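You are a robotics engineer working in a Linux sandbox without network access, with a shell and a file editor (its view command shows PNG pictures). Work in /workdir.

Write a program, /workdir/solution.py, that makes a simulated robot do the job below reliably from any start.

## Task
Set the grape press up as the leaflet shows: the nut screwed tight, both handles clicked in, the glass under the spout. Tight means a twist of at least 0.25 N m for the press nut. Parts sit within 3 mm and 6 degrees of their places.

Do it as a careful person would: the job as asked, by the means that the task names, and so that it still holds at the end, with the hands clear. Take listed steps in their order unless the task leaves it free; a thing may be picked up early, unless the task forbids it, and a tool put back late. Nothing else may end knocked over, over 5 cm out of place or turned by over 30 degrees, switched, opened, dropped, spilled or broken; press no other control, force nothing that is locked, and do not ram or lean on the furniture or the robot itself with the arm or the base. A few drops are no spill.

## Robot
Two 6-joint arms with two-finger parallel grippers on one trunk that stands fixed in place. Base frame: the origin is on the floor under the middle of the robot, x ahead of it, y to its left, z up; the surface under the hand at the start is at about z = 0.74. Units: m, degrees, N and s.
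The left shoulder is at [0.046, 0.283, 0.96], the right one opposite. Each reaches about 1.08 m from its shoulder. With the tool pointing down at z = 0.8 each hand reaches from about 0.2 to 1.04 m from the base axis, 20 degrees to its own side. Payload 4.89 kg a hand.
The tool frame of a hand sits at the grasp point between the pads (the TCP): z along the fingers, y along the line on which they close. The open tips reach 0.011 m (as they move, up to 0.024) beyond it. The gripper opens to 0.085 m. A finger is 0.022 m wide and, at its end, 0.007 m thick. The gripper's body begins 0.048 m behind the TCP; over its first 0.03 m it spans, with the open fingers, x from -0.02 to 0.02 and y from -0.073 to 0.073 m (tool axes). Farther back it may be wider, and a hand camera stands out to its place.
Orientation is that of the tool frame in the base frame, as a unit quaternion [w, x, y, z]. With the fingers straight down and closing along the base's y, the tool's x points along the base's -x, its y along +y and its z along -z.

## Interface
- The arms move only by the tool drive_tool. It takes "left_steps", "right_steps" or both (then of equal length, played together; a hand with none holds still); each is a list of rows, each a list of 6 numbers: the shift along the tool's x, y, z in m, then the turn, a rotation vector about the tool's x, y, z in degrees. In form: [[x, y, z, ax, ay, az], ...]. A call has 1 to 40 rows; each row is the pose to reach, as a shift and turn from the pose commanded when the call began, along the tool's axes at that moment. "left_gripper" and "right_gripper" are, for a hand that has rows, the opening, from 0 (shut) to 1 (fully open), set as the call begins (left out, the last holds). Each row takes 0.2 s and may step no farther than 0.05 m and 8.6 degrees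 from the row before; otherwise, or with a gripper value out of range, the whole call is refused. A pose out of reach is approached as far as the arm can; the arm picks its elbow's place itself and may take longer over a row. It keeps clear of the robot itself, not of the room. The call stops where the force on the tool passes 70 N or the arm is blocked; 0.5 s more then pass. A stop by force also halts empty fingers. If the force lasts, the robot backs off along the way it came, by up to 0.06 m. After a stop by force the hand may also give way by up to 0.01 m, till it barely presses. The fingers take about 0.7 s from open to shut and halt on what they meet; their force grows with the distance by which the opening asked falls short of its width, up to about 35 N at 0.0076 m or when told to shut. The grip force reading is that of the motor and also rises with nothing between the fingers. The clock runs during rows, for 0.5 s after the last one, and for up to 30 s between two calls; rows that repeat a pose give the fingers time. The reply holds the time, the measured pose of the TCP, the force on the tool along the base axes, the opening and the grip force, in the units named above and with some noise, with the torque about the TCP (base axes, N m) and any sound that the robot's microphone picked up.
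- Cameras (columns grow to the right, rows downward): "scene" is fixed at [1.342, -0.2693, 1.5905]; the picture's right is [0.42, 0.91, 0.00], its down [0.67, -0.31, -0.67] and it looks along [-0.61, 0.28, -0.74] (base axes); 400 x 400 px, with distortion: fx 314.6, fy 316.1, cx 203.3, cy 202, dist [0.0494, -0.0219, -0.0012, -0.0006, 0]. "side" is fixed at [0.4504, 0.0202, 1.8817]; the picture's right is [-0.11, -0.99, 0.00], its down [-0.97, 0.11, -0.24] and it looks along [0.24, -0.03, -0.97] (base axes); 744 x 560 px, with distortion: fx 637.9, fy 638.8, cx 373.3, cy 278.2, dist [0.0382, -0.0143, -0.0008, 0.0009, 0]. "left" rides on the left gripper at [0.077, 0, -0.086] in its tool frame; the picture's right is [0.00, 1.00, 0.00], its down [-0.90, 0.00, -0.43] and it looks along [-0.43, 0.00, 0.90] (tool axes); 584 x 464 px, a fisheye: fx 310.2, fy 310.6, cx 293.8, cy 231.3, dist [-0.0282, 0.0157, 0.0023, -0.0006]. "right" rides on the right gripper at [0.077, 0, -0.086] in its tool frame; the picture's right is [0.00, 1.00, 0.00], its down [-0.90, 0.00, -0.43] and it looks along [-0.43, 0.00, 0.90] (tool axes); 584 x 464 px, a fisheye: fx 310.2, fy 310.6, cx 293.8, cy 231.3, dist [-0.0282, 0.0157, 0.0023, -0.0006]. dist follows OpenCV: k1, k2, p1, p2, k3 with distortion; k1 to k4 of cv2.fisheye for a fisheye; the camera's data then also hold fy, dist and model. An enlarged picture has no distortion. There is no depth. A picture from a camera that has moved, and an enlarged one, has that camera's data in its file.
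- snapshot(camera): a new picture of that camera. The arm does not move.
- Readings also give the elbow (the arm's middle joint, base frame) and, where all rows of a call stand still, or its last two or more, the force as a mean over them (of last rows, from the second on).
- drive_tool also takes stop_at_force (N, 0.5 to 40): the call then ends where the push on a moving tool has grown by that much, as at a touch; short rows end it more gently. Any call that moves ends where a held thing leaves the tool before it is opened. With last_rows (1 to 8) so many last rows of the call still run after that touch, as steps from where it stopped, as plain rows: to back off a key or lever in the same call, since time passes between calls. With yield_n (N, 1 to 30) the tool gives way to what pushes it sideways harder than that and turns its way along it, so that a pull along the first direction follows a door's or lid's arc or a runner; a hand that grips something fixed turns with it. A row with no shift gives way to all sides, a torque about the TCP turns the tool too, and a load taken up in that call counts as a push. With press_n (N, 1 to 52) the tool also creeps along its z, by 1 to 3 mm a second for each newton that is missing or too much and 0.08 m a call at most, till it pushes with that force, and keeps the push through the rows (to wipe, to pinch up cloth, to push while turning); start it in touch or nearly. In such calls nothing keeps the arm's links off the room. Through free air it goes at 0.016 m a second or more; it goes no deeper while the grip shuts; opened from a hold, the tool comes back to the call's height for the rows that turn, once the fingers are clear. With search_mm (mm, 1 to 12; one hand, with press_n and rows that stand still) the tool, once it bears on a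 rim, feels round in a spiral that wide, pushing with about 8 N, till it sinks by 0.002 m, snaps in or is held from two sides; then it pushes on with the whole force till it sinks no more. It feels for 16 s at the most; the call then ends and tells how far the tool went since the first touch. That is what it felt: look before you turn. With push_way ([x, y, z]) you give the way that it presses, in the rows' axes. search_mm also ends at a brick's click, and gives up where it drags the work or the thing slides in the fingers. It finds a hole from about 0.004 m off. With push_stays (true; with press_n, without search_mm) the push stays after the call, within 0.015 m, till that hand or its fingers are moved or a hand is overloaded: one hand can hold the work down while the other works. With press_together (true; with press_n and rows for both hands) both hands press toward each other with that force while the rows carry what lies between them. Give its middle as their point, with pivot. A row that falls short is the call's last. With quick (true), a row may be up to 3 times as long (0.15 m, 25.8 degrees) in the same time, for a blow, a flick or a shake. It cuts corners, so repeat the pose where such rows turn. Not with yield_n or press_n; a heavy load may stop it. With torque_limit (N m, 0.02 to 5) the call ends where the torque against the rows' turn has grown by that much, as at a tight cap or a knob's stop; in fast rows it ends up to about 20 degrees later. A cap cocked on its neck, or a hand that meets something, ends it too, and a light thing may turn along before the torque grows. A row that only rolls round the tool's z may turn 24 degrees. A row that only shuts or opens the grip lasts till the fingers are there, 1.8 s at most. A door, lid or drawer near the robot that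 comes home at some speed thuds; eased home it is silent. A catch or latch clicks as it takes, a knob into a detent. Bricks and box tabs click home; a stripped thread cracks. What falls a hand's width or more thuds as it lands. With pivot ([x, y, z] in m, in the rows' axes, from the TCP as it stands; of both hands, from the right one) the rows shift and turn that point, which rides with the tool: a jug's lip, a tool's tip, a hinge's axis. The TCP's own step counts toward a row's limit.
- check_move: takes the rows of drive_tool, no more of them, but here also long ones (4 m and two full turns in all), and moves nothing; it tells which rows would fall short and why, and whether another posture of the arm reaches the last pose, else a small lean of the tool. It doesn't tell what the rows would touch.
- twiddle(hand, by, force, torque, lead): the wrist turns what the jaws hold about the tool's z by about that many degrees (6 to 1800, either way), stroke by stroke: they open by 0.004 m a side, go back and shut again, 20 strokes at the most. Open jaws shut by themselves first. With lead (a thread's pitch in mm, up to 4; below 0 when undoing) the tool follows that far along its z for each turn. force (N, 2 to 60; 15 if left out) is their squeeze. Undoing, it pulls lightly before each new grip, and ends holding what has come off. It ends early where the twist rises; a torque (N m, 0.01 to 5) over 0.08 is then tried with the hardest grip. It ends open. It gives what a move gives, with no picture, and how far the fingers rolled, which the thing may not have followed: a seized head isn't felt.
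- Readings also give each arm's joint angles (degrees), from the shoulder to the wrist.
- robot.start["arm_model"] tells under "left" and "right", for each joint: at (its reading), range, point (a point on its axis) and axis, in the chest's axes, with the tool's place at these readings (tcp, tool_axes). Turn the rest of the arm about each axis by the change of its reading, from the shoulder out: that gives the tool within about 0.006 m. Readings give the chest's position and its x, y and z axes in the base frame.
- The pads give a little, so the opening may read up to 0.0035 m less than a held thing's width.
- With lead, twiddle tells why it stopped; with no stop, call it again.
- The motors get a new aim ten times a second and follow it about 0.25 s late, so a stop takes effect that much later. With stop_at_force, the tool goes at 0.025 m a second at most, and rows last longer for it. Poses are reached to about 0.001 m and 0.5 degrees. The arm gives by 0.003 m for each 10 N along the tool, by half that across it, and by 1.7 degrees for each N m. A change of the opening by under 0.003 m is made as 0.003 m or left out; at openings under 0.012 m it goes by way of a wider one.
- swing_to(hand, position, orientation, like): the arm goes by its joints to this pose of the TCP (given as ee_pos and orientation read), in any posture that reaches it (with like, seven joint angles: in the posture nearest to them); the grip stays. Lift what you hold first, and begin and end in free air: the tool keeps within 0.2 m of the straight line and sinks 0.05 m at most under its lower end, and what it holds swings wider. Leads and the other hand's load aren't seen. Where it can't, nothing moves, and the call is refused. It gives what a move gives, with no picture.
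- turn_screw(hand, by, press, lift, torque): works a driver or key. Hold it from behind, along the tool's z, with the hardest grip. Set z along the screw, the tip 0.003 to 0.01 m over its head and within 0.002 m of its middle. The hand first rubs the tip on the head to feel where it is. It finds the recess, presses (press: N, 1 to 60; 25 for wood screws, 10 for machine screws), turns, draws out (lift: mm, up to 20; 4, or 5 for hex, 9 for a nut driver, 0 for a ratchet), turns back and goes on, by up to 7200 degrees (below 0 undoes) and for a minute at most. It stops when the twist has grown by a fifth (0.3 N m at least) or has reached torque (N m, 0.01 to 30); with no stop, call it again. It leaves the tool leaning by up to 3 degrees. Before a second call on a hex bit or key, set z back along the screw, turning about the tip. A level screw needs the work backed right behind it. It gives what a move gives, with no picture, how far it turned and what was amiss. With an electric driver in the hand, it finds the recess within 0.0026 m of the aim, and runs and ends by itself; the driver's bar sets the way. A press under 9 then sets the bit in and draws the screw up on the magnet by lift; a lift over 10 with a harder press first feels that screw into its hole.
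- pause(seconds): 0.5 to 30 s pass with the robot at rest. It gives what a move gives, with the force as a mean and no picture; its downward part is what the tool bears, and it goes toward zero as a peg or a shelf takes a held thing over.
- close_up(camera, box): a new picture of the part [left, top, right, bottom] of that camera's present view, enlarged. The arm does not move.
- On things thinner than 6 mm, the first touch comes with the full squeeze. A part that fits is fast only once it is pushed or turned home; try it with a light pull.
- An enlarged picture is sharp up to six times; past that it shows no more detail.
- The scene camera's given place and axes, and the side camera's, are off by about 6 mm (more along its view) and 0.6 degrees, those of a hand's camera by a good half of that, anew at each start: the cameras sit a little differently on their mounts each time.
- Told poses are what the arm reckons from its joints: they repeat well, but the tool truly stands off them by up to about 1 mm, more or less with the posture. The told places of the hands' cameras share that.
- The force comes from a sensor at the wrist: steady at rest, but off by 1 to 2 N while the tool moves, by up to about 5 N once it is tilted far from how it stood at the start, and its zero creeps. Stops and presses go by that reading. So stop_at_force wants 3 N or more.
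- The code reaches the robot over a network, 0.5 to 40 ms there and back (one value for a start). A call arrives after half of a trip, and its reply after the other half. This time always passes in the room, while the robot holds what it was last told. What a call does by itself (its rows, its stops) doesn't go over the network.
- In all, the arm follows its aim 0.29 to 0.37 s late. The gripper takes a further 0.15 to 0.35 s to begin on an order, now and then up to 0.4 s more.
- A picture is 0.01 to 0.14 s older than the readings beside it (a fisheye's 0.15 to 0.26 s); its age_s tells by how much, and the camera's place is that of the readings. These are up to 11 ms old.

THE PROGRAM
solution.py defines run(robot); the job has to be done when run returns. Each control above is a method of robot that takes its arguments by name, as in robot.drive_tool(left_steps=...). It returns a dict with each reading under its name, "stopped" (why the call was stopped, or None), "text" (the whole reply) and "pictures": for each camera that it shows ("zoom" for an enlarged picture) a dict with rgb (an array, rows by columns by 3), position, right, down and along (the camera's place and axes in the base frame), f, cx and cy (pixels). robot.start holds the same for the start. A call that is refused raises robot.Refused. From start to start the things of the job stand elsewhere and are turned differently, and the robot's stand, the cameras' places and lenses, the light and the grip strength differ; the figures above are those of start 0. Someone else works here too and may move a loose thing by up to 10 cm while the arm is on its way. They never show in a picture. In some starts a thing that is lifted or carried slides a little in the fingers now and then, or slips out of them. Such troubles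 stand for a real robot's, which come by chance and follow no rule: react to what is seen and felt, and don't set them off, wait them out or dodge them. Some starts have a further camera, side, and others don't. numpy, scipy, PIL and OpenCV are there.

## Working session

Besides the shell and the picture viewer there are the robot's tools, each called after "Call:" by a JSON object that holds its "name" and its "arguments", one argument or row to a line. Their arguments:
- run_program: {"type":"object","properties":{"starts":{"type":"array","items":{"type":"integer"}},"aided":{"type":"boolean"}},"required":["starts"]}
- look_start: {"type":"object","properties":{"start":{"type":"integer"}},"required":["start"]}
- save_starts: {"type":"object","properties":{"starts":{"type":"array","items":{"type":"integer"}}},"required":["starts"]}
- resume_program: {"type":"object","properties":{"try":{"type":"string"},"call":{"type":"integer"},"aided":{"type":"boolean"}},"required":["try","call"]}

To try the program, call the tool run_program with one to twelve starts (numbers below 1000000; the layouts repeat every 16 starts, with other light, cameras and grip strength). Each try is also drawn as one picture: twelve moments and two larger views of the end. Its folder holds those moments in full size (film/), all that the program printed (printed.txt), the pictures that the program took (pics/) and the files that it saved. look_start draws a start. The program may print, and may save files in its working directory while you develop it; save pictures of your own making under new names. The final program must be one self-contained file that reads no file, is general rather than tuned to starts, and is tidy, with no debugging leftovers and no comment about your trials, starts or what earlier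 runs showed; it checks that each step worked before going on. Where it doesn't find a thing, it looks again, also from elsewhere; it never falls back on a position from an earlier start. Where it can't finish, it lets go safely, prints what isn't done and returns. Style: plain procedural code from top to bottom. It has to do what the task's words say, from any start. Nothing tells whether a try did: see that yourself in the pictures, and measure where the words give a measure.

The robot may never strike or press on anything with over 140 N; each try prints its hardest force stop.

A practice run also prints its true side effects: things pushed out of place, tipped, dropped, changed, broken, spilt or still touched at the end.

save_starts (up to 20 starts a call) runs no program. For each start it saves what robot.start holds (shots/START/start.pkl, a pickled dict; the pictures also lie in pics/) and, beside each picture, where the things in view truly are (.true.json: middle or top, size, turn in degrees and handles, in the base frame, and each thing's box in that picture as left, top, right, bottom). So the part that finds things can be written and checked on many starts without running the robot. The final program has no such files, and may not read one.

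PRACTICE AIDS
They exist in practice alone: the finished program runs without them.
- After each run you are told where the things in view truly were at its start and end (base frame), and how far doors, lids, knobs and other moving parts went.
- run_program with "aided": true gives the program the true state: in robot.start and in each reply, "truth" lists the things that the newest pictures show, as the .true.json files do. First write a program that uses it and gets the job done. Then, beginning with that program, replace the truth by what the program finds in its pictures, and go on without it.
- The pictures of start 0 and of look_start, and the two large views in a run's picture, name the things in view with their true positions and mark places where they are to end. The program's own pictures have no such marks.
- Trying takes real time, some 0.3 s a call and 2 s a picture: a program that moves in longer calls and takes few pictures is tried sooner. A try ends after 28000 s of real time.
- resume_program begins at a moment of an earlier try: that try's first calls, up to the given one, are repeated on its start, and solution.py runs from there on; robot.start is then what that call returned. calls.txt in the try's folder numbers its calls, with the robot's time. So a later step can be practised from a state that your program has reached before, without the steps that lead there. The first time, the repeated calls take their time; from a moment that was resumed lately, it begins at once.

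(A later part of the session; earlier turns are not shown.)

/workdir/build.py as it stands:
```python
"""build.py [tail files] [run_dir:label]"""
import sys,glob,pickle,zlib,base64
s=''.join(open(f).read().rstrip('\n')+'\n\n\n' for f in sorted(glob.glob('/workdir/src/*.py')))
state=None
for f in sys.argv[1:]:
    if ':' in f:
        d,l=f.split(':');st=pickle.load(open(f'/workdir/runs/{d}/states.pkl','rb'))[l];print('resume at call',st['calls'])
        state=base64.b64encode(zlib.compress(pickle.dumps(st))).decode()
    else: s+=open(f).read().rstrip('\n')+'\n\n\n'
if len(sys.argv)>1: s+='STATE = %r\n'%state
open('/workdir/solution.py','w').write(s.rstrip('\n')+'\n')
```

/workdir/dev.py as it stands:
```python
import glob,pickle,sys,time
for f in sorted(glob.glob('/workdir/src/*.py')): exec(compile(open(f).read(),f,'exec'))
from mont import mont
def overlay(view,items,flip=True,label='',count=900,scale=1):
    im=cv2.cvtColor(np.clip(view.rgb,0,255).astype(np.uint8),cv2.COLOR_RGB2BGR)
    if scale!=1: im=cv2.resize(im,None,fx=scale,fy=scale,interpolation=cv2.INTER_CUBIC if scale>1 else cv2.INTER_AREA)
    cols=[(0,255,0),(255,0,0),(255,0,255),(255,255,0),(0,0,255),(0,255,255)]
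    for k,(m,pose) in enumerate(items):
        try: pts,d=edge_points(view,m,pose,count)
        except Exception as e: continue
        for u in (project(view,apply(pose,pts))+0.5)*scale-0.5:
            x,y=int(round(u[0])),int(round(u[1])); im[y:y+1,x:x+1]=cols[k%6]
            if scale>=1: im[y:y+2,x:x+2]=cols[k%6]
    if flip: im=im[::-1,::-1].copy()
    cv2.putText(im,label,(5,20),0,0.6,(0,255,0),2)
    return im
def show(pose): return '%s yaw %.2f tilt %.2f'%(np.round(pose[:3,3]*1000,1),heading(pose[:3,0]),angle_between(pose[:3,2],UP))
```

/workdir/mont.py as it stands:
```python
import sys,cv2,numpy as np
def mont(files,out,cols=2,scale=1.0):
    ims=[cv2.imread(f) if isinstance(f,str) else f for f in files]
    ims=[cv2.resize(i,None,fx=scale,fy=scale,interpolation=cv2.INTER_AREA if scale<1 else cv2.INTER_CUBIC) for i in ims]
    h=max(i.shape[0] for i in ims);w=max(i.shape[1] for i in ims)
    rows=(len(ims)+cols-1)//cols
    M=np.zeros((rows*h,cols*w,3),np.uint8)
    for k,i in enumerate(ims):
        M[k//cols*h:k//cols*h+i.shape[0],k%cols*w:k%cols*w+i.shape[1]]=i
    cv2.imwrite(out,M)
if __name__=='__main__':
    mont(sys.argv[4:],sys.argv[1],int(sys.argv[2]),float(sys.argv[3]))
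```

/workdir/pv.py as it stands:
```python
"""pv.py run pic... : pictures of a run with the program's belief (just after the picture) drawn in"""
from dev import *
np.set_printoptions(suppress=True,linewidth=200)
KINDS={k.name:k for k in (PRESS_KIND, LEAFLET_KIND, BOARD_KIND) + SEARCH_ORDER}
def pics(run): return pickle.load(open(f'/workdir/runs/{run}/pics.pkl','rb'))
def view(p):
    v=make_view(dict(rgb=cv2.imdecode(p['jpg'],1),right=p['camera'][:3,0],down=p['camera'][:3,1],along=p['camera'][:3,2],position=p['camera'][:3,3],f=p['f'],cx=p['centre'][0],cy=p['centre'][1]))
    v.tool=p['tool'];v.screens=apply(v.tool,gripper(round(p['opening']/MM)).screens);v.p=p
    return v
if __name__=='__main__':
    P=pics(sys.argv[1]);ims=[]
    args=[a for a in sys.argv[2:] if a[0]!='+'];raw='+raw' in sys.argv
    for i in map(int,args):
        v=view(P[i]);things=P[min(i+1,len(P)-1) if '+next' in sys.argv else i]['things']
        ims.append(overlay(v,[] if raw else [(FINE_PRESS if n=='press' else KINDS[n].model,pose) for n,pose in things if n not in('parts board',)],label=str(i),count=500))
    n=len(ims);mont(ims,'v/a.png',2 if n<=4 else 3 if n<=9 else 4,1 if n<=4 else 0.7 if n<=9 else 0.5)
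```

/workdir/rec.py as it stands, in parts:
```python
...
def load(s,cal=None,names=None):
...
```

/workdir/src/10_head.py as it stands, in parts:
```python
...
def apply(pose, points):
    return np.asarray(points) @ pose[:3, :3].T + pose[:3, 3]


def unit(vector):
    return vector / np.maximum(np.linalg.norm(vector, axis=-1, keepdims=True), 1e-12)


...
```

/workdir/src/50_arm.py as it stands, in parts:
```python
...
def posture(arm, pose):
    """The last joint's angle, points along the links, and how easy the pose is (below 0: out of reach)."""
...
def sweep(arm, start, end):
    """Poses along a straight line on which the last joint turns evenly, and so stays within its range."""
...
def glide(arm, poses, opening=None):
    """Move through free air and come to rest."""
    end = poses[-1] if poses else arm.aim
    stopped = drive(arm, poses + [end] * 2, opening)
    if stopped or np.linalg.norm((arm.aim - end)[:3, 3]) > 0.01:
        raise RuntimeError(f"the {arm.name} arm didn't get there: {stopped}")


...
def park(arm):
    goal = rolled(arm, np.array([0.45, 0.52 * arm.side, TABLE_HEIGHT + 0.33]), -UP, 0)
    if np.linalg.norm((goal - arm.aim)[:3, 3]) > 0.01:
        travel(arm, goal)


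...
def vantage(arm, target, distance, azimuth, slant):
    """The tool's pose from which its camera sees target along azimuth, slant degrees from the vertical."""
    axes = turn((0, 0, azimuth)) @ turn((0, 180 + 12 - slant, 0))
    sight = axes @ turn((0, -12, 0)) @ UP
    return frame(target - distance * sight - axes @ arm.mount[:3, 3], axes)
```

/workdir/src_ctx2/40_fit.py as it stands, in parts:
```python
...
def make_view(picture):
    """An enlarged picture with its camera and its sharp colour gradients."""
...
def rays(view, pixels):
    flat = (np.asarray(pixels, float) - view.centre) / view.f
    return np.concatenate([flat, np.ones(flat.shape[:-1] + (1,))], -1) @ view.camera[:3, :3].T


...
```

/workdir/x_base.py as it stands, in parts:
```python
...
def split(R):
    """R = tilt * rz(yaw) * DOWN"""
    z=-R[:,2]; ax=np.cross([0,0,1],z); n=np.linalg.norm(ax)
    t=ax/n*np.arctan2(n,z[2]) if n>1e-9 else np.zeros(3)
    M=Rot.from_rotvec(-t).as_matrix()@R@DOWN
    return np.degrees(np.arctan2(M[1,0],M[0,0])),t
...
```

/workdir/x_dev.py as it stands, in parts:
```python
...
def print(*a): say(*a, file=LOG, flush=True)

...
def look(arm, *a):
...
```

View /workdir/start0/pics/000_side.png

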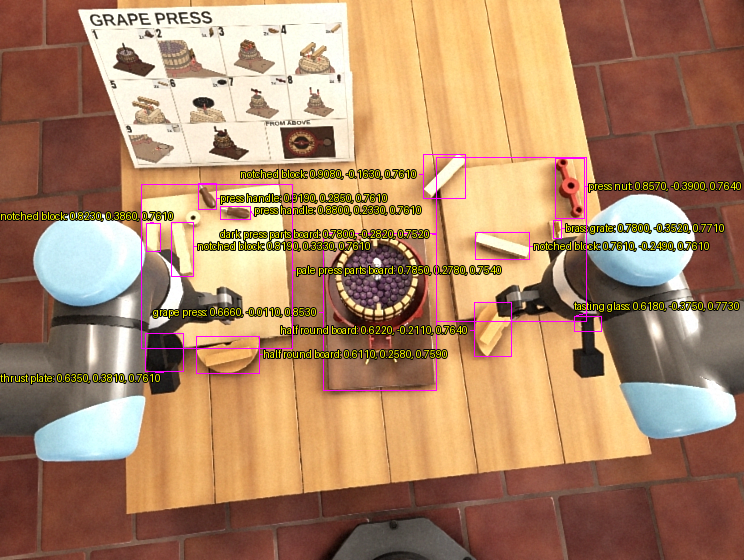

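```bash
cd /workdir && cat runs/016_start0/log.txt | cut -c1-230 | tail -n +372 | grep -v "^   (pic [0-9]* call [0-9]* t=[0-9]*) $"; cat runs/016_start0/printed.txt | head -30
```

```text
   [523 drive_tool: stopped in row 3 (right hand): the torque grew by the amount asked | []]
fine 0.6 [-0.11  0.19 -0.13] [0.1 0.1 0.6]
   [524 drive_tool: stopped in row 3 (right hand): the torque grew by the amount asked | []]
fine 0.5 [-0.03  0.03 -0.21] [0.2 0.3 0.7]
examined nut [700.9 -12.9 944.3] yaw 138.0 tilt 0.1 [0.75 0.8 ]
MOUNTED nut [ -0.    0.2 203.9] yaw -38.9 tilt 0.0
== STATE nut call 530 t 1060.5
examined handle [879.6 231.9 761.9] yaw 162.3 tilt 90.1 [0.8  0.79]
plan 0.05 0.2 [[0.5, -0.0, -0.866, 0.02], [0.0, -1.0, 0.0, 0.0], [-0.866, -0.0, -0.5, 0.018]]
before taking [879.6 231.4 761.5] yaw -16.2 tilt 89.9 0.9
grip 0.0187 34.6 [ 0.3 -3.4  1.3]
   (pic 179 call 543 t=1091) TRUE held off (tool axes) [-0.4 -0.3  0.2] tilt 0 (thought 0)
in hand [-0.2  0.4 -0.  -0.   0.4 -0.1] 0.74 [-0.4  0.4 -0.2 -0.  -0.3 -0.3] 0.78
   (pic 180 call 544 t=1091) TRUE held off (tool axes) [-0.2 -0.6  0.2] tilt 0 (thought 1)
press [-0.3  0.2 -0.   0.  -0.  -0.3] 0.74
   (pic 181 call 546 t=1093) TRUE held off (tool axes) [-0.1 -0.5 -0.1] tilt 1 (thought 0)
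in hand [-0.1 -0.1 -0.1 -0.  -0.1  0.6] 0.75 [-0.1 -0.2 -0.3 -0.  -0.4  0.7] 0.74
   (pic 182 call 547 t=1093) TRUE held off (tool axes) [ 0.  -0.4  0. ] tilt 1 (thought 1)
press [ 0.4 -0.4 -0.2  0.   0.   0. ] 0.71
   [549 drive_tool: stopped in row 22 (left hand): the force on the tool changed by as much as was asked | []]
touch 1.1 [-0.4 -0.3  2.3]
push 12 0.8 [-0.5 -0.1 12.6] [ 0.05 -0.13  0.17]
   [551 drive_tool:  | ['heard: snap']]
push 22 -2.3 [ 1.2 -1.  19.5] [ 0.1  -0.23  0.16]
push 32 -18.5 [-1.9  0.8 17.3] [ 0.14 -0.15  0.27]
False [-1.4  0.6 12.7] -18.6
examined handle [665.9  19.7 958.3] yaw 163.0 tilt 10.9 [0.2  0.16]
MOUNTED handle [ 38.4 -30.6 221.3] yaw -14.9 tilt 1.0
examined handle [917.8 284.  761.9] yaw -63.9 tilt 90.0 [0.89 0.9 ]
plan -0.53 0.2 [[0.5, -0.0, -0.866, 0.02], [0.0, -1.0, 0.0, 0.0], [-0.866, -0.0, -0.5, 0.018]]
before taking [917.3 283.7 762.3] yaw 100.2 tilt 89.4 0.92
grip 0.0187 34.9 [ 0.1 -1.7  0.1]
   (pic 188 call 571 t=1143) TRUE held off (tool axes) [ 0.4 -0.1  0.7] tilt 0 (thought 0)
in hand [-0.  -0.   0.  -0.   0.2  0.4] 0.74 [-0.1  0.1  0.3  0.   0.6 -0. ] 0.73
   (pic 189 call 572 t=1143) TRUE held off (tool axes) [ 0.4 -0.1  0.7] tilt 0 (thought 0)
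press [0. 0. 0. 0. 0. 0.] 0.0
   (pic 190 call 574 t=1145) TRUE held off (tool axes) [-0.3  0.1  0.5] tilt 1 (thought 0)
in hand [-0.  -0.   0.   0.   0.2  0.1] 0.75 [-0.1  0.3  0.3  0.   0.3 -1.1] 0.74
   (pic 191 call 575 t=1145) TRUE held off (tool axes) [-0.3  0.1  0.5] tilt 1 (thought 0)
press [0. 0. 0. 0. 0. 0.] 0.0
   [577 drive_tool: stopped in row 23 (left hand): the force on the tool changed by as much as was asked | []]
touch 1.2 [ 0.1 -0.8  2. ]
push 12 1.1 [-0.9 -0.5 12.1] [0.16 0.07 0.23]
   [579 drive_tool:  | ['heard: snap']]
push 22 -2.7 [ 0.5  0.1 18.5] [ 0.03 -0.22  0.1 ]
push 32 -14.2 [ 1.4 -0.4 24.8] [ 0.03 -0.32  0.16]
False [ 0.7 -0.5 19.4] -14.3
   [584 drive_tool:  | ['heard: pop']]
examined handle [739.2 -50.1 964.9] yaw 158.9 tilt 2.6 [0.12 0.27]
MOUNTED handle [-36.9  30.3 225.5] yaw -15.1 tilt 1.5
examined glass [ 630.  -375.1  749.8] yaw -7.5 tilt 25.2 [0.45 0.43]
found glass [ 629.9 -375.2  749.1] yaw 6.4 tilt 24.7 0.62
examined glass [ 629.9 -375.1  750. ] yaw 4.5 tilt 25.2 [0.47 0.42]
found glass [ 629.9 -375.2  749.1] yaw 6.9 tilt 24.9 0.63
examined glass [ 629.9 -374.9  749.9] yaw 4.6 tilt 25.2 [0.48 0.41]
found glass [ 630.  -375.2  749. ] yaw 7.5 tilt 24.8 0.62
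SETBACK no loose glass is to be seen
examined glass [ 630.  -374.9  749.9] yaw 4.9 tilt 25.2 [0.48 0.4 ]
found glass [ 629.9 -375.3  749.2] yaw 7.5 tilt 24.8 0.63
examined glass [ 630.  -375.1  749.9] yaw 6.5 tilt 25.2 [0.48 0.43]
plan 0.48 0.0 [[1.0, -0.0, 0.0, 0.0], [-0.0, -1.0, 0.0, 0.0], [0.0, -0.0, -1.0, 0.051]]
before taking [ 630.3 -375.1  749.9] yaw 161.8 tilt 26.0 0.57
grip 0.0534 34.9 [ 0.6  0.  -0.4]
   (pic 221 call 650 t=1273) TRUE held off (tool axes) [ 0.3 -0.4  0.3] tilt 1 (thought 0)
in hand [ 0.   0.3 -0.   0.1 -0.2  0.2] 0.53 [ 0.  -0.3  0.9  0.2  0.3  0.2] 0.58
   (pic 222 call 651 t=1273) TRUE held off (tool axes) [ 0.1 -0.7  0.3] tilt 1 (thought 0)
press [ 0.1  2.2 -0.1 -0.  -0.   0.2] 0.11
   (pic 223 call 653 t=1275) TRUE held off (tool axes) [ 0.9 -0.8  0.3] tilt 6 (thought 0)
in hand [ 0.  -0.1  0.   0.  -0.1 -0.1] 0.41 [-2.5 -0.2  1.  -0.4 -5.7 -0.4] 0.55
   (pic 224 call 654 t=1275) TRUE held off (tool axes) [ 0.9 -0.4 -0.9] tilt 6 (thought 6)
press [-0.1 -1.5 -0.   0.  -0.  -0.6] 0.09
   [656 drive_tool: stopped in row 3 (right hand): the force on the tool changed by as much as was asked | []]
down [144.6  -0.2  17.4] yaw -0.0 tilt 0.3
slid [129.6   0.3  18.1] yaw -0.0 tilt 0.2 [-0.4 -0.1 -0.2]
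examined glass [571.9  -3.8 758.6] yaw 177.2 tilt 0.7 [0.49 0.47]
MOUNTED glass [129.5  -0.3  18.5] yaw 0.9 tilt 0.6
```

View /workdir/runs/016_start0/film.png

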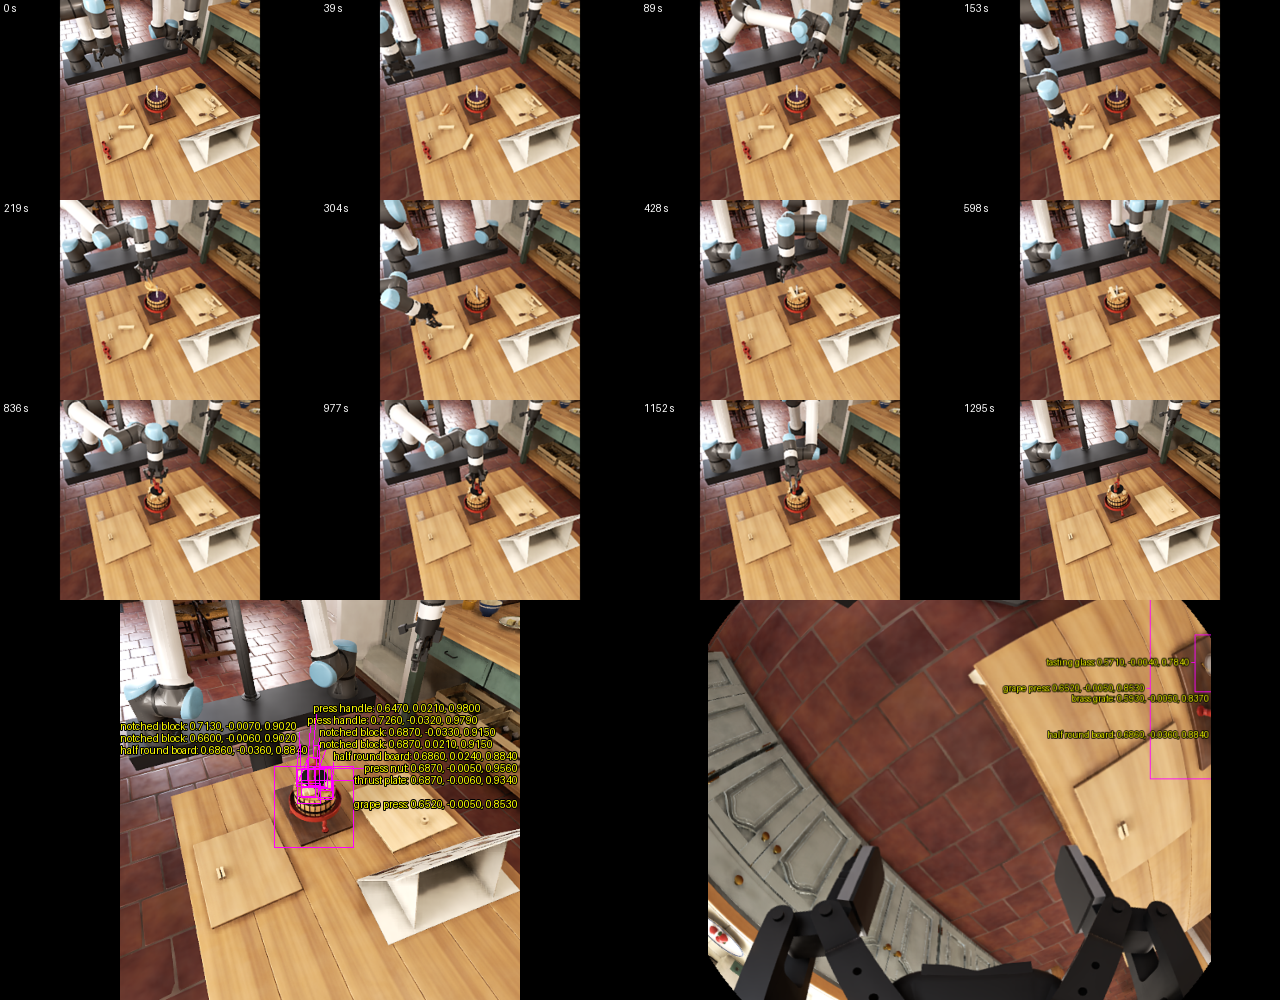

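```bash
cd /workdir && ls runs/002_start0 runs/002_start0/pics runs/003_start0 runs/003_start0/pics v | head -120; cat lst.py; for i in 0 1 2 3 4 5 6 7 8 9 10 11 12 13 14 15; do python - <<EOF
import json,glob
T={}
for f in glob.glob('/workdir/shots/$i/pics/*.true.json'):
    d=json.load(open(f)); d=d if isinstance(d,list) else d.get('things',d)
    for t in d: T[t['name'],tuple(round(c,2) for c in t['centre'])]=t
print($i,[(k[0].split()[-1],t['tilt']) for k,t in T.items() if t.get('tilt',0)>4 and not ('handle' in k[0] and abs(t['tilt']-90)<4)])
EOF
done
```

```text
runs/002_start0:
calls.txt
film
film.png
leaf0.png
leaf1.png
leaf2.png
leaf3.png
leaf4.png
leaf5.png
leaf6.png
leaf7.png
pics
printed.txt
solution.py

runs/002_start0/pics:
000_left.json
000_left.png
000_right.json
000_right.png
000_scene.json
000_scene.png
000_side.json
000_side.png
001_zoom.json
001_zoom.png
002_zoom.json
002_zoom.png
003_zoom.json
003_zoom.png
004_zoom.json
004_zoom.png
005_zoom.json
005_zoom.png
006_zoom.json
006_zoom.png
007_zoom.json
007_zoom.png
008_zoom.json
008_zoom.png

runs/003_start0:
calls.txt
film
film.png
pics
pics.pkl
printed.txt
solution.py

runs/003_start0/pics:
000_left.json
000_left.png
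000_right.json
000_right.png
000_scene.json
000_scene.png
000_side.json
000_side.png
003_left.json
003_left.png
004_zoom.json
004_zoom.png
007_left.json
007_left.png
008_zoom.json
008_zoom.png
010_left.json
010_left.png
011_zoom.json
011_zoom.png
013_left.json
013_left.png
014_zoom.json
014_zoom.png
017_left.json
017_left.png
018_zoom.json
018_zoom.png
020_left.json
020_left.png
021_zoom.json
021_zoom.png
024_left.json
024_left.png
025_zoom.json
025_zoom.png

v:
a.png
b.png
c.png
d.png
e.png
s0.png
s6.png
import json,glob,pickle,sys
for s in map(int,sys.argv[1:]):
    d=pickle.load(open(f'shots/{s}/start.pkl','rb'))
    print('== start',s,list(d['pictures'].keys()),d['left_ee_pos'],d['right_ee_pos'],d['chest position'])
    seen={}
    for f in sorted(glob.glob(f'shots/{s}/pics/*.true.json')):
        for t in json.load(open(f))['things']:
            seen[(t['name'],tuple(t['centre']))]=t
    for k in sorted(seen):
        t=seen[k];print('  %-24s'%t['name'],t['centre'],t['size'],'yaw',t['yaw'],'tilt',t['tilt'],t['foot_top_z'], {a:b for a,b in t.items() if a not in('name','centre','size','yaw','tilt','foot_top_z','box')} or '')
0 [('board', 13), ('board', 10), ('plate', 17), ('glass', 25)]
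1 [('handle', 110)]
2 [('board', 10)]
3 []
4 [('plate', 10), ('glass', 22), ('nut', 17)]
5 [('board', 20), ('board', 11), ('plate', 15)]
6 [('block', 90), ('nut', 24)]
7 [('block', 13), ('plate', 17)]
8 [('nut', 27)]
9 [('board', 9)]
10 [('board', 10)]
11 [('block', 12), ('handle', 109)]
12 [('board', 8), ('board', 9), ('nut', 32)]
13 [('board', 14), ('block', 14), ('block', 90), ('plate', 12)]
14 [('board', 15), ('plate', 16)]
15 [('block', 14)]
```

```bash
cd /workdir && python - <<'EOF'
import cv2,numpy as np
ims=[cv2.imread(f'runs/002_start0/leaf{i}.png') for i in range(8)]
print([i.shape for i in ims])
EOF
python mont.py v/a.png 3 0.6 runs/002_start0/leaf?.png; cat runs/002_start0/solution.py
```

```text
[(564, 744, 3), (564, 744, 3), (564, 744, 3), (564, 744, 3), (564, 744, 3), (564, 744, 3), (564, 744, 3), (564, 744, 3)]
import numpy as np
from PIL import Image
def run(robot):
    print(robot.start.keys())
    print(robot.start['text'])
    print(robot.start.get('arm_model'))
    k=0
    for box in ([70,0,215,110],[200,0,360,110],[85,70,225,175],[215,70,360,175],[70,0,360,175]):
        r=robot.close_up(camera='side',box=box)
        p=r['pictures']['zoom']
        print({a:(b if a!='rgb' else b.shape) for a,b in p.items()})
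        Image.fromarray(p['rgb']).save(f'leaf{k}.png');k+=1
    for box in ([310,225,445,395],[135,175,295,385],[420,145,610,365]):
        r=robot.close_up(camera='side',box=box)
        p=r['pictures']['zoom']
        Image.fromarray(p['rgb']).save(f'leaf{k}.png');k+=1
    print(r['text'])
```

View /workdir/v/a.png

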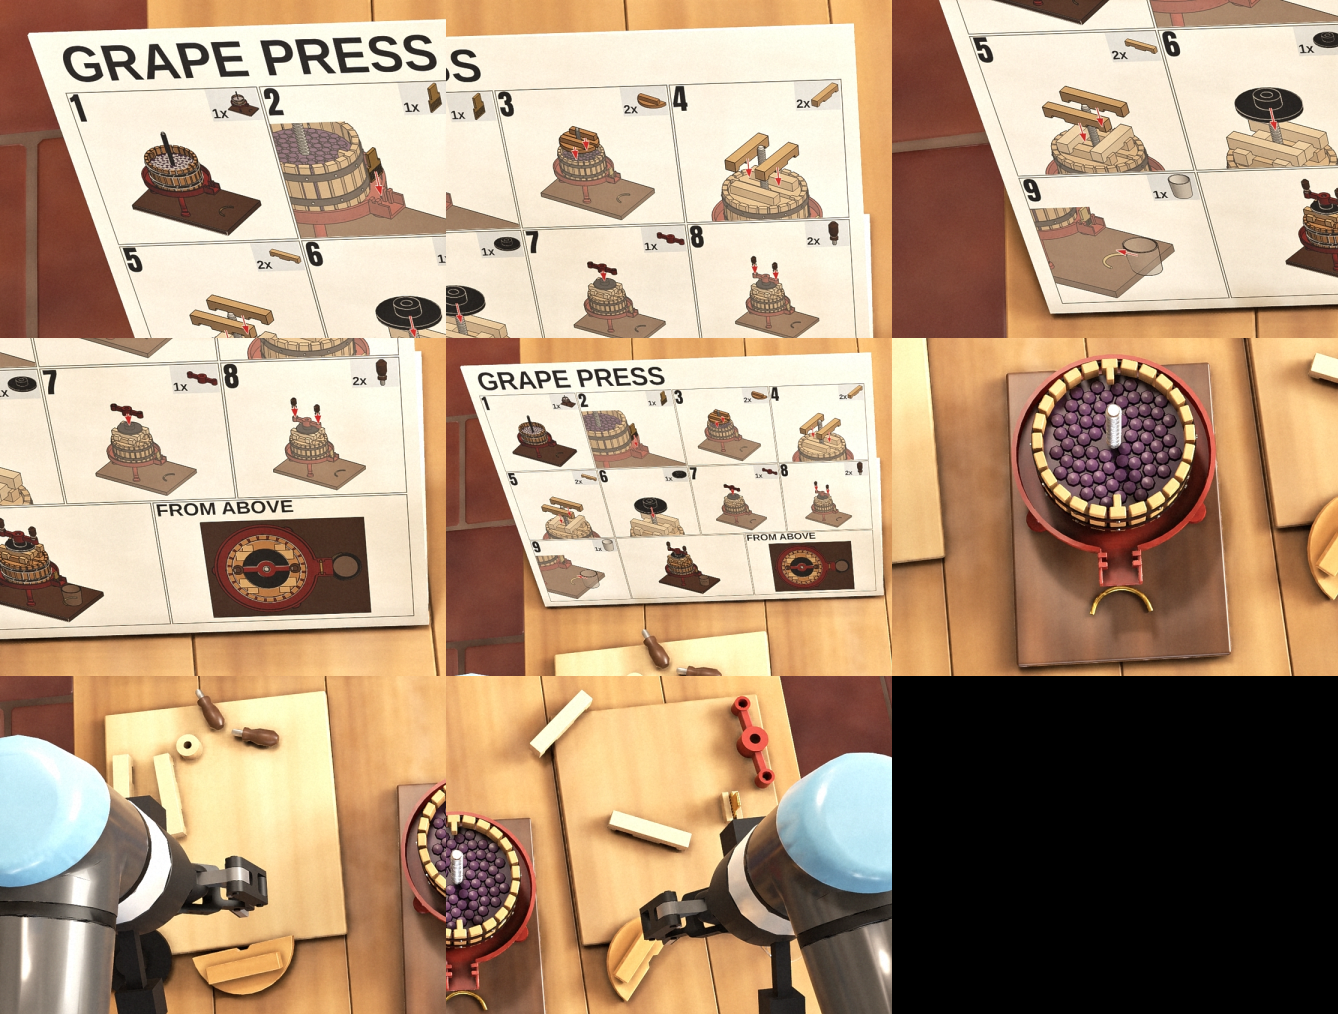

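```bash
cd /workdir && python mont.py v/a.png 3 0.7 runs/003_start0/pics/0*_zoom.png; cat runs/003_start0/solution.py | tail -30
```

```text
    print('move',h,np.round(p,4),'err mm',np.round((p1-p)*1000,2),np.round(Rot.from_matrix(R1@R.T).as_rotvec(degrees=True),2),S.r['stopped'],S.r[h+'_wrist_force'],S.r[h+'_grip_width'],list(S.r['pictures']))
    return S.r
CAMP=np.array([0.077,0,-0.086]); CAMR=np.array([[0,1,0],[-0.9026,0,-0.4305],[-0.4305,0,0.9026]]).T
def aim(target,dist,yaw,elev):
    """tool pose with camera looking at target from dist; yaw of tool, elev = angle of view from the vertical"""
    R=rz(yaw)@ry(-(elev-25.5))@DOWN
    al=R@CAMR[:,2]
    return np.array(target)-al*dist-R@CAMP,R
S.pics=[]
def shot(h,box=None,name=''):
    r=S.robot.snapshot(camera=h) if box is None else S.robot.close_up(camera=h,box=box)
    p=dict(list(r['pictures'].values())[0]); p['tool']=pose(h); p['name']=name;p['truth']=r.get('truth');p['hand']=h
    S.pics.append(p); return p
def dump():
    pickle.dump(S.pics,open('pics.pkl','wb'))
import time
def run(robot):
    S.robot=robot;S.r=robot.start
    c=np.array([0.706,-0.013,0.85])
    t=time.time()
    move('right',[0.45,-0.42,1.15])
    for yaw,el,d in ((0,25,0.32),(-90,25,0.32),(90,25,.32),(0,0,0.36),(0,55,0.30),(-60,55,0.30),(-90,70,0.30)):
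        p,R=aim(c-np.array([0.03,0,0]),d,yaw,el)
        move('left',p,R); print(S.r['left_joint angles'],time.time()-t)
        shot('left',name='press')
        q=shot('left',[172,130,412,330],name='press')
        print({a:(b if a!='rgb' else b.shape) for a,b in q.items() if a!='truth'},time.time()-t)
    print(S.r['text'])
    move('left',[0.5,0.2,1.1],DOWN)
    dump()
```

View /workdir/v/a.png

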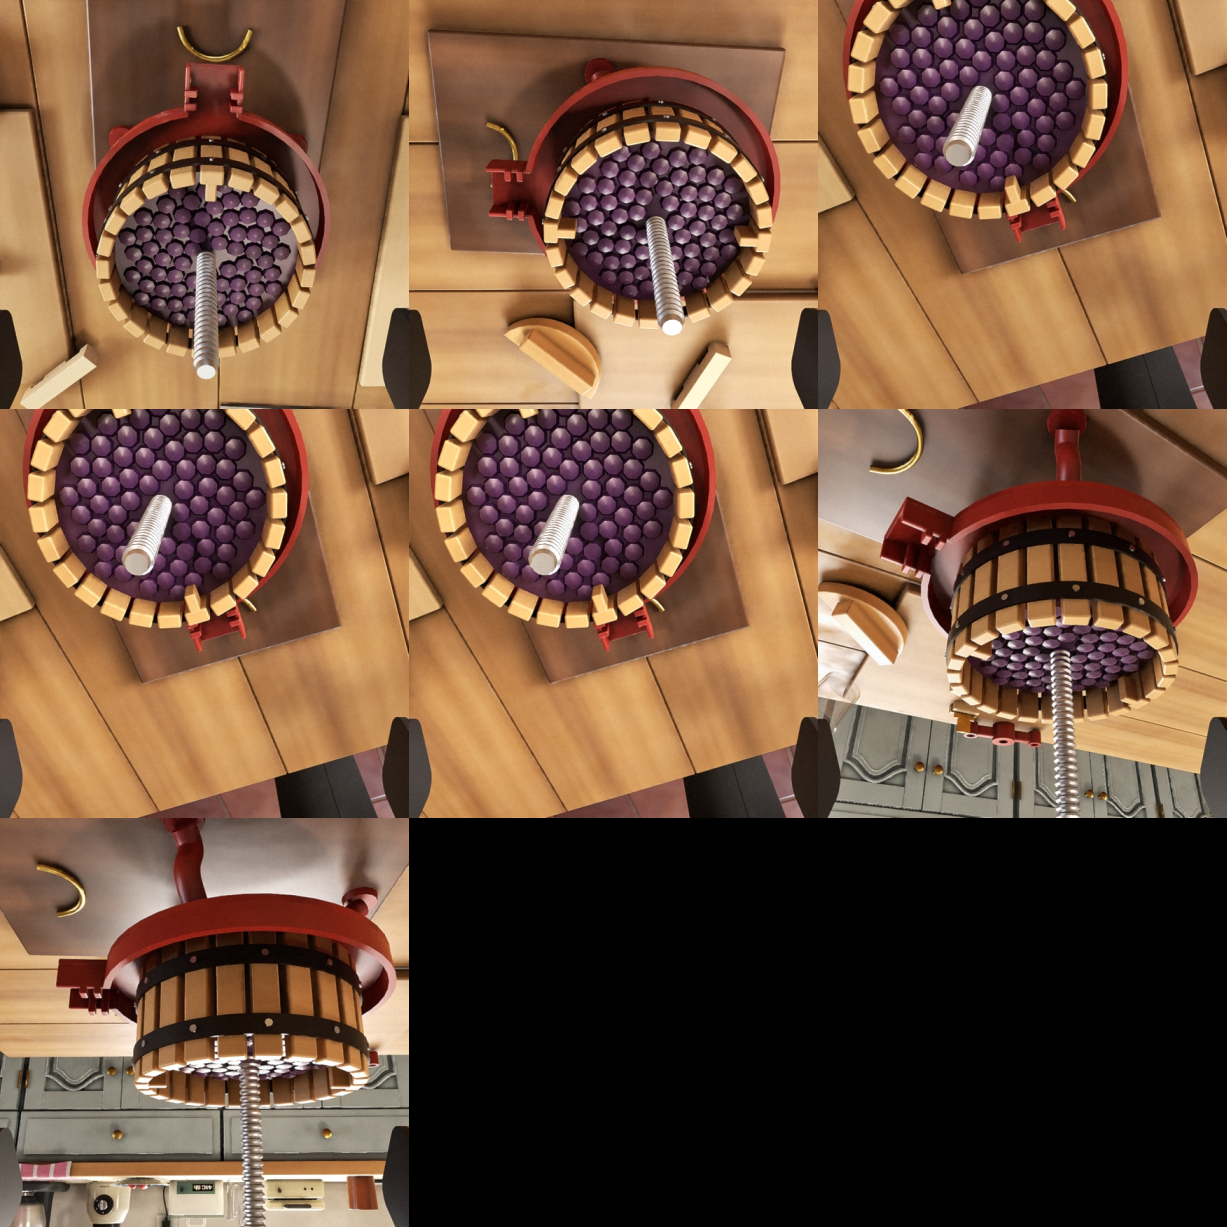

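```bash
cd /workdir && cat > x_s3.py <<'EOF'
def script(job):
    arm = job.arms[0]
    park(job.arms[1])
    pic = job.robot.start['pictures']['side']
    v = make_view(pic)
    # ray through the panel, on the leaflet's plane
    leaf = LEAF
    n = leaf[:3, :3] @ unit(np.array([-260, 0, 150.]))
    p0 = apply(leaf, (0, 0, 0.005))
    for k, px in enumerate([(307, 142), (225, 140), (150, 102), (220, 102), (318, 55), (150, 145)]):
        d = rays(v, px); e = v.camera[:3, 3]
        c = e + d * ((p0 - e) @ n) / (d @ n)
        pose = vantage(arm, c, 0.24, 0, 50)
        print(c, posture(arm, pose).ease)
        glide(arm, sweep(arm, arm.aim, pose))
        look(arm, c, 0.06)
EOF
python - <<'EOF' >> x_s3.py
import pickle
st=pickle.load(open('/workdir/runs/016_start0/states.pkl','rb'))['bearings']
print('LEAF = np.array(%r)'%[p.tolist() for n,p in st['large'] if n=='leaflet'][0])
EOF
python build.py x_dev.py x_s3.py; tail -3 x_s3.py
```

```text
        glide(arm, sweep(arm, arm.aim, pose))
        look(arm, c, 0.06)
LEAF = np.array([[0.9968491491776769, 0.0793206839864627, 5.362518986594944e-05, 0.9832005893943737], [-0.07932061502287692, 0.9968488286975784, -0.000807933572569566, 0.2250487398371456], [-0.00011754205129840142, 0.000801134311367168, 0.9999996721837869, 0.7367048533359222], [0.0, 0.0, 0.0, 1.0]])
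```

Call:
{"name": "run_program", "arguments": {
  "starts": [0],
  "aided": true
}}

```text
start 0: the program ran to its end; ended at 17 s after 13 calls; force stops 0; side effects: none; picture: runs/017_start0/film.png
truly, at the start (base frame, m): grape press middle [0.666, -0.011, 0.853], turned 177.0 degrees; half round board middle [0.611, 0.258, 0.759], turned 96.0 degrees; half round board middle [0.622, -0.211, 0.764], turned -40.0 degrees; notched block middle [0.823, 0.386, 0.761], turned 0.0 degrees; notched block middle [0.761, -0.249, 0.761], turned 66.0 degrees; notched block middle [0.819, 0.333, 0.761], turned -172.0 degrees; notched block middle [0.908, -0.163, 0.761], turned 131.0 degrees; thrust plate middle [0.635, 0.381, 0.761], turned -88.0 degrees; brass grate middle [0.78, -0.352, 0.771], turned -90.0 degrees; tasting glass middle [0.618, -0.375, 0.773], turned -168.0 degrees; press nut middle [0.857, -0.39, 0.764], turned -173.0 degrees; press handle middle [0.919, 0.285, 0.761], turned 116.0 degrees; press handle middle [0.88, 0.233, 0.761], turned 163.0 degrees; pale press parts board middle [0.785, 0.278, 0.754], turned -89.0 degrees; dark press parts board middle [0.78, -0.282, 0.752], turned -90.0 degrees
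truly, at the end (base frame, m): grape press middle [0.666, -0.011, 0.853], turned 177.0 degrees; half round board middle [0.611, 0.258, 0.759], turned 96.0 degrees; half round board middle [0.622, -0.211, 0.764], turned -40.0 degrees; notched block middle [0.823, 0.386, 0.761], turned 0.0 degrees; notched block middle [0.761, -0.249, 0.761], turned 66.0 degrees; notched block middle [0.819, 0.333, 0.761], turned -172.0 degrees; notched block middle [0.908, -0.163, 0.761], turned 131.0 degrees; thrust plate middle [0.635, 0.381, 0.761], turned -88.0 degrees; brass grate middle [0.78, -0.352, 0.771], turned -90.0 degrees; tasting glass middle [0.618, -0.375, 0.773], turned -168.0 degrees; press nut middle [0.857, -0.39, 0.764], turned -173.0 degrees; press handle middle [0.919, 0.285, 0.761], turned 116.0 degrees; press handle middle [0.88, 0.233, 0.761], turned 163.0 degrees; press leaflet middle [1.076, 0.204, 0.873], turned -94.0 degrees; pale press parts board middle [0.785, 0.278, 0.754], turned -89.0 degrees
```

```bash
cd /workdir && cat runs/017_start0/log.txt; python pv.py 017_start0 0 1 2 3 +raw
```

```text
[0.99356042 0.08610317 0.77858748] 1
   (pic 0 call 3 t=6) 
[1.01022124 0.23736743 0.78669773] 1
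   (pic 1 call 5 t=8) 
[1.06092699 0.3511291  0.85874431] 1
   (pic 2 call 7 t=10) 
[1.04936019 0.22860428 0.85550648] 1
   (pic 3 call 9 t=12) 
[1.07666536 0.0454124  0.92770904] -0.30443018946325806
   [10 drive_tool:  | ['left hand out of reach, approached as far as the arm can: row 5 (row 5: joint 3 at its end (1 is at the shoulder); short by 0.009 m and 0.0 degrees)']]
   (pic 4 call 11 t=14) 
[1.0181522  0.37855789 0.78110404] 1
   (pic 5 call 13 t=17) 
```

View /workdir/v/a.png

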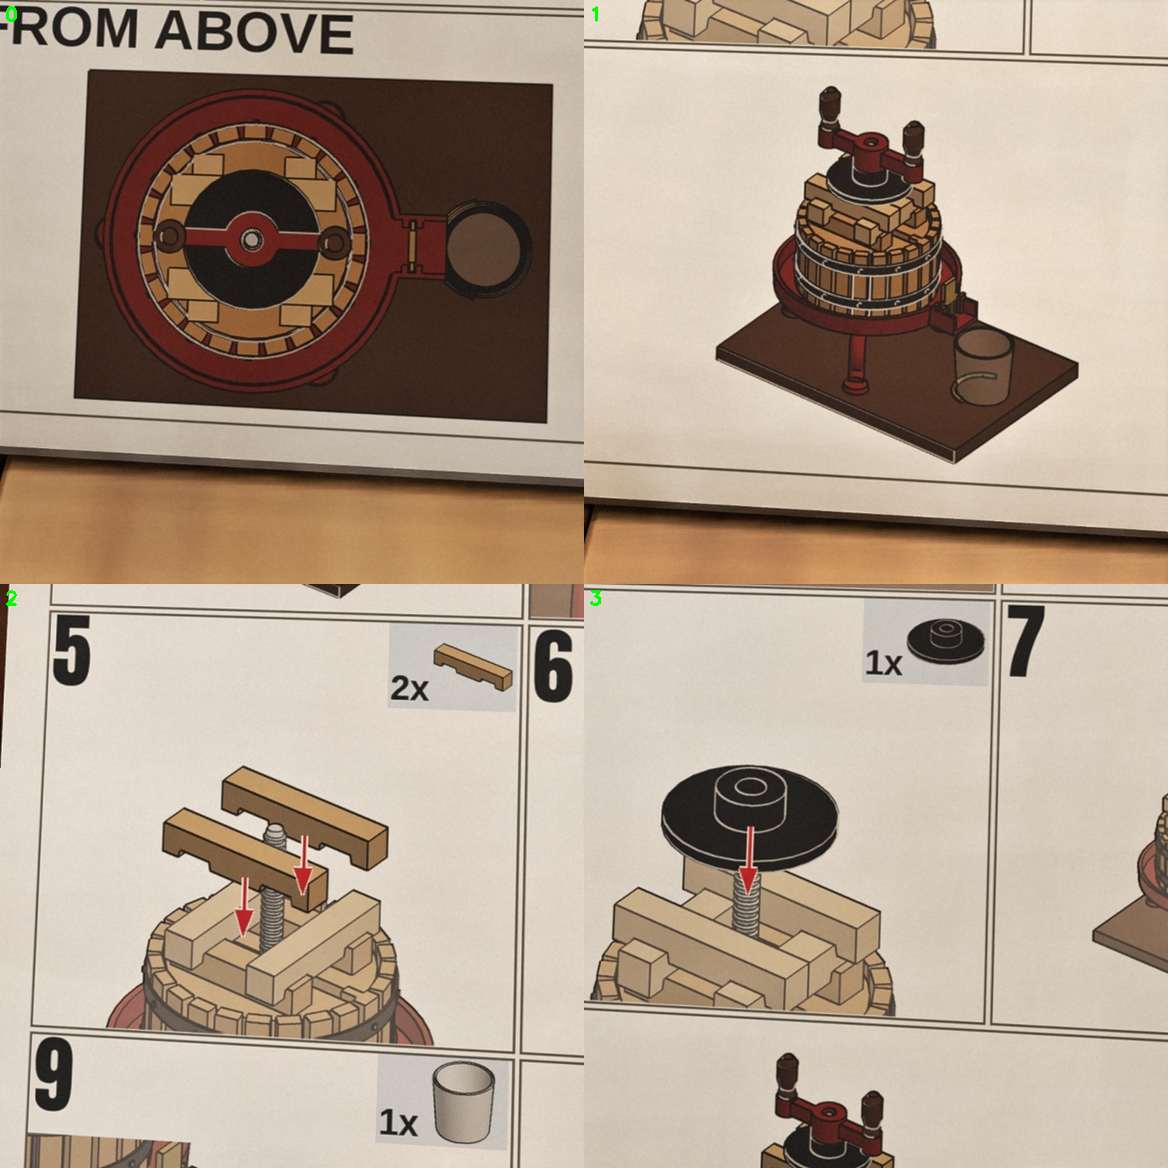

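```bash
cd /workdir && python - <<'EOF'
from pv import *
P=pics('017_start0');im=cv2.imdecode(P[0]['jpg'],1)[::-1,::-1,::-1].copy()
src=np.float32([(89,70),(553,84),(547,423),(74,398)])
S=4;dst=np.float32([(-100,-95),(170,-95),(170,95),(-100,95)])
H=cv2.getPerspectiveTransform(src,(dst+(105,100))*S if False else np.float32((dst+np.float32((105,100)))*S))
o=cv2.warpPerspective(im,H,(280*S,200*S),flags=cv2.INTER_CUBIC)
o=(255*(o/255.)**0.6).astype(np.uint8)
def p(x,y): return (int(round((x+105)*S)),int(round((y+100)*S)))
for s in (1,-1):
    cv2.rectangle(o,p(-48,s*27-9),p(48,s*27+9),(0,255,0),1);cv2.rectangle(o,p(s*27-9,-48),p(s*27+9,48),(255,0,0),1)
for r in (23,27): cv2.circle(o,p(134,0),r*S,(0,255,0),1)
cv2.circle(o,p(0,0),6*S,(0,255,0),1);cv2.circle(o,p(0,0),87*S,(0,255,0),1)
cv2.imwrite('v/a.png',o)
EOF
```

```text
(no output)
```

View /workdir/v/a.png

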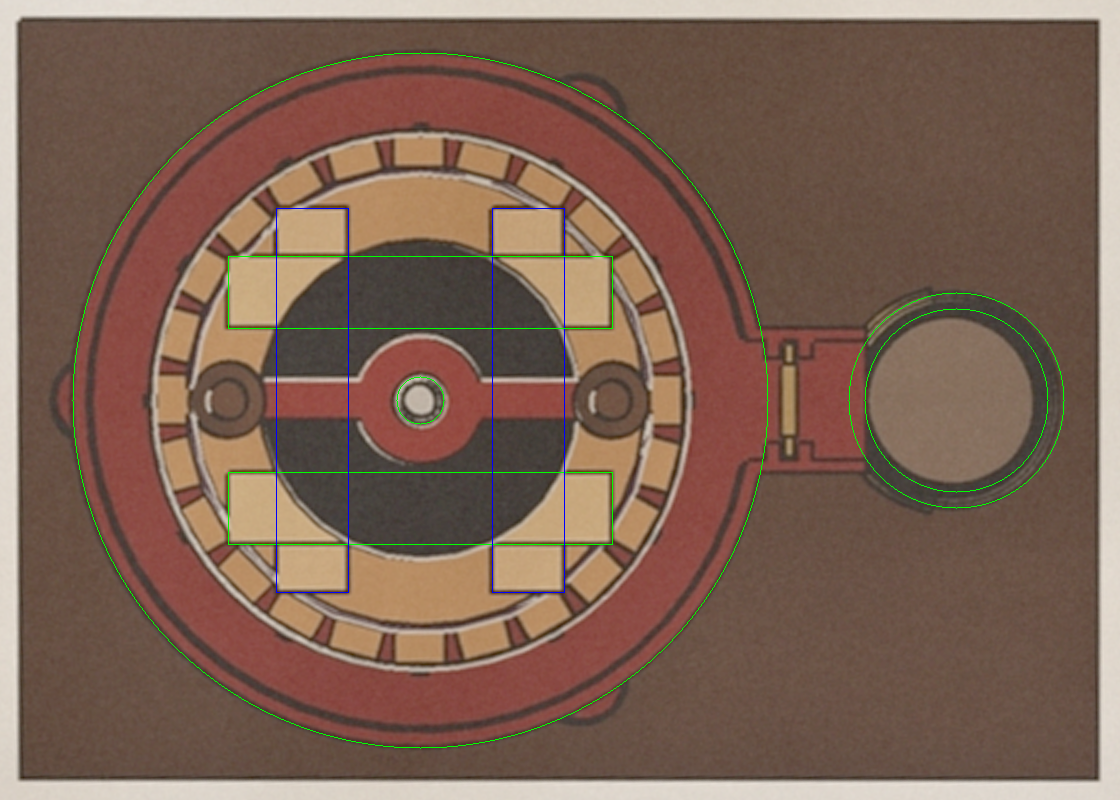

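```bash
cd /workdir; for s in 0 1 2 3; do echo == $s; grep -n -B7 -A8 -m1 "torque grew" runs/016_start$s/log.txt | cut -c1-150; done; tail -5 runs/016_start0/calls.txt | cut -c1-300; cat runs/016_start0/printed.txt | head
```

```text
== 0
359-stroke 60 -0.3 206.2 [ 0.18 -0.04  0.06] [2.5 1.6 4. ] -35
360-stroke 60 -0.3 205.9 [0.14 0.08 0.05] [1.7 1.6 5.4] 25
361-regrip 0.0304 -155.48834002675906 [0.7 2.8 0. ] [-0.02  0.04  0.03]
362-stroke 60 -0.1 205.8 [-0.03  0.    0.05] [2.1 3.7 2.5] -96
363-stroke 60 -0.2 205.6 [0.09 0.06 0.05] [1.9 3.1 2.9] -36
364-stroke 60 -0.4 205.2 [-0.01 -0.01  0.08] [4.2 2.1 3.3] 24
365-regrip 0.0304 -155.74187541138272 [-0.7  0.   2.7] [-0.09 -0.1  -0.01]
366:   [520 drive_tool: stopped in row 8 (right hand): the torque grew by the amount asked | []]
367-stroke 38 0.1 205.3 [-0.06 -0.05 -0.24] [0.6 0.3 0.3] -118
368-   [521 drive_tool: stopped in row 3 (right hand): the torque grew by the amount asked | []]
369-fine 0.7 [ 0.09 -0.14 -0.15] [ 0.2  0.  -0.2]
370-   [522 drive_tool: stopped in row 3 (right hand): the torque grew by the amount asked | []]
371-fine 0.5 [-0.01  0.03 -0.24] [0.7 0.2 0.3]
372-   [523 drive_tool: stopped in row 3 (right hand): the torque grew by the amount asked | []]
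373-fine 0.6 [-0.11  0.19 -0.13] [0.1 0.1 0.6]
374-   [524 drive_tool: stopped in row 3 (right hand): the torque grew by the amount asked | []]
== 1
276-stroke 60 -0.2 205.9 [ 0.02 -0.17  0.03] [-1.1 -0.6  3.4] -43
277-stroke 60 -0.3 205.6 [ 0.09 -0.07  0.  ] [-1.  -1.3  4.4] 17
278-regrip 0.0302 -163.50166916441214 [-0.5 -1.3  1. ] [0.27 0.03 0.01]
279-stroke 60 -0.3 205.3 [0.07 0.19 0.04] [-0.7 -1.1  5.1] -104
280-stroke 60 -0.5 204.8 [-0.01  0.09  0.01] [ 0.2 -0.4  3.2] -44
281-stroke 60 -0.3 204.5 [ 0.02 -0.06  0.08] [ 1.5 -2.9  5.1] 16
282-regrip 0.0302 -163.7878437867655 [ 0.1 -3.1  0.6] [ 0.16 -0.01  0.01]
283:   [387 drive_tool: stopped in row 5 (right hand): the torque grew by the amount asked | []]
284-stroke 20 -0.5 204.0 [ 0.02 -0.04 -0.26] [-0.5 -0.6  0.9] -144
285-   [388 drive_tool: stopped in row 4 (right hand): the torque grew by the amount asked | []]
286-fine 0.7 [ 0.12  0.   -0.09] [-0.3 -0.7  0.9]
287-   [389 drive_tool: stopped in row 3 (right hand): the torque grew by the amount asked | []]
288-fine 0.5 [ 0.    0.03 -0.07] [0.1 0.1 1.1]
289-   [390 drive_tool: stopped in row 3 (right hand): the torque grew by the amount asked | []]
290-fine 0.6 [ 0.02  0.06 -0.11] [ 0.  -0.1  0.9]
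291-   [391 drive_tool: stopped in row 3 (right hand): the torque grew by the amount asked | []]
== 2
254-stroke 60 -0.3 205.2 [-0.11 -0.19  0.03] [-2.7  0.8  4.8] -31
255-stroke 60 -0.3 204.9 [-0.01 -0.09  0.04] [0.3 2.6 4.3] 29
256-regrip 0.0304 -150.5999653250458 [-1.  -0.3 -1.1] [-0.06 -0.08 -0.01]
257-stroke 60 -0.3 204.6 [-0.06 -0.21  0.03] [-3.2 -0.8  4.7] -91
258-stroke 60 -0.3 204.3 [0.02 0.15 0.05] [-0.9  0.1  4.8] -31
259-stroke 60 -0.3 204.0 [ 0.07 -0.17  0.06] [-0.2  1.8  3.8] 29
260-regrip 0.0304 -151.08715751430546 [-1.3  0.9 -0.2] [ 0.08  0.   -0.01]
261:   [361 drive_tool: stopped in row 9 (right hand): the torque grew by the amount asked | []]
262-stroke 44 -0.3 203.7 [-0.04 -0.16 -0.15] [-1.4  0.6 -0.7] -107
263-   [362 drive_tool: stopped in row 3 (right hand): the torque grew by the amount asked | []]
264-fine 0.4 [-0.05 -0.16 -0.09] [-1.8  0.3 -0.4]
265-   [363 drive_tool: stopped in row 3 (right hand): the torque grew by the amount asked | []]
266-fine 0.1 [-0.06 -0.08 -0.07] [-1.6  0.4 -0.6]
267-   [364 drive_tool: stopped in row 3 (right hand): the torque grew by the amount asked | []]
268-fine 0.3 [-0.01 -0.19 -0.05] [-1.   0.5 -1.3]
269-   [365 drive_tool: stopped in row 3 (right hand): the torque grew by the amount asked | []]
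== 3
661 1288.0 s drive_tool
662 1288.0 s close_up
663 1291.1 s drive_tool
664 1291.1 s close_up
665 1295.3 s drive_tool
```

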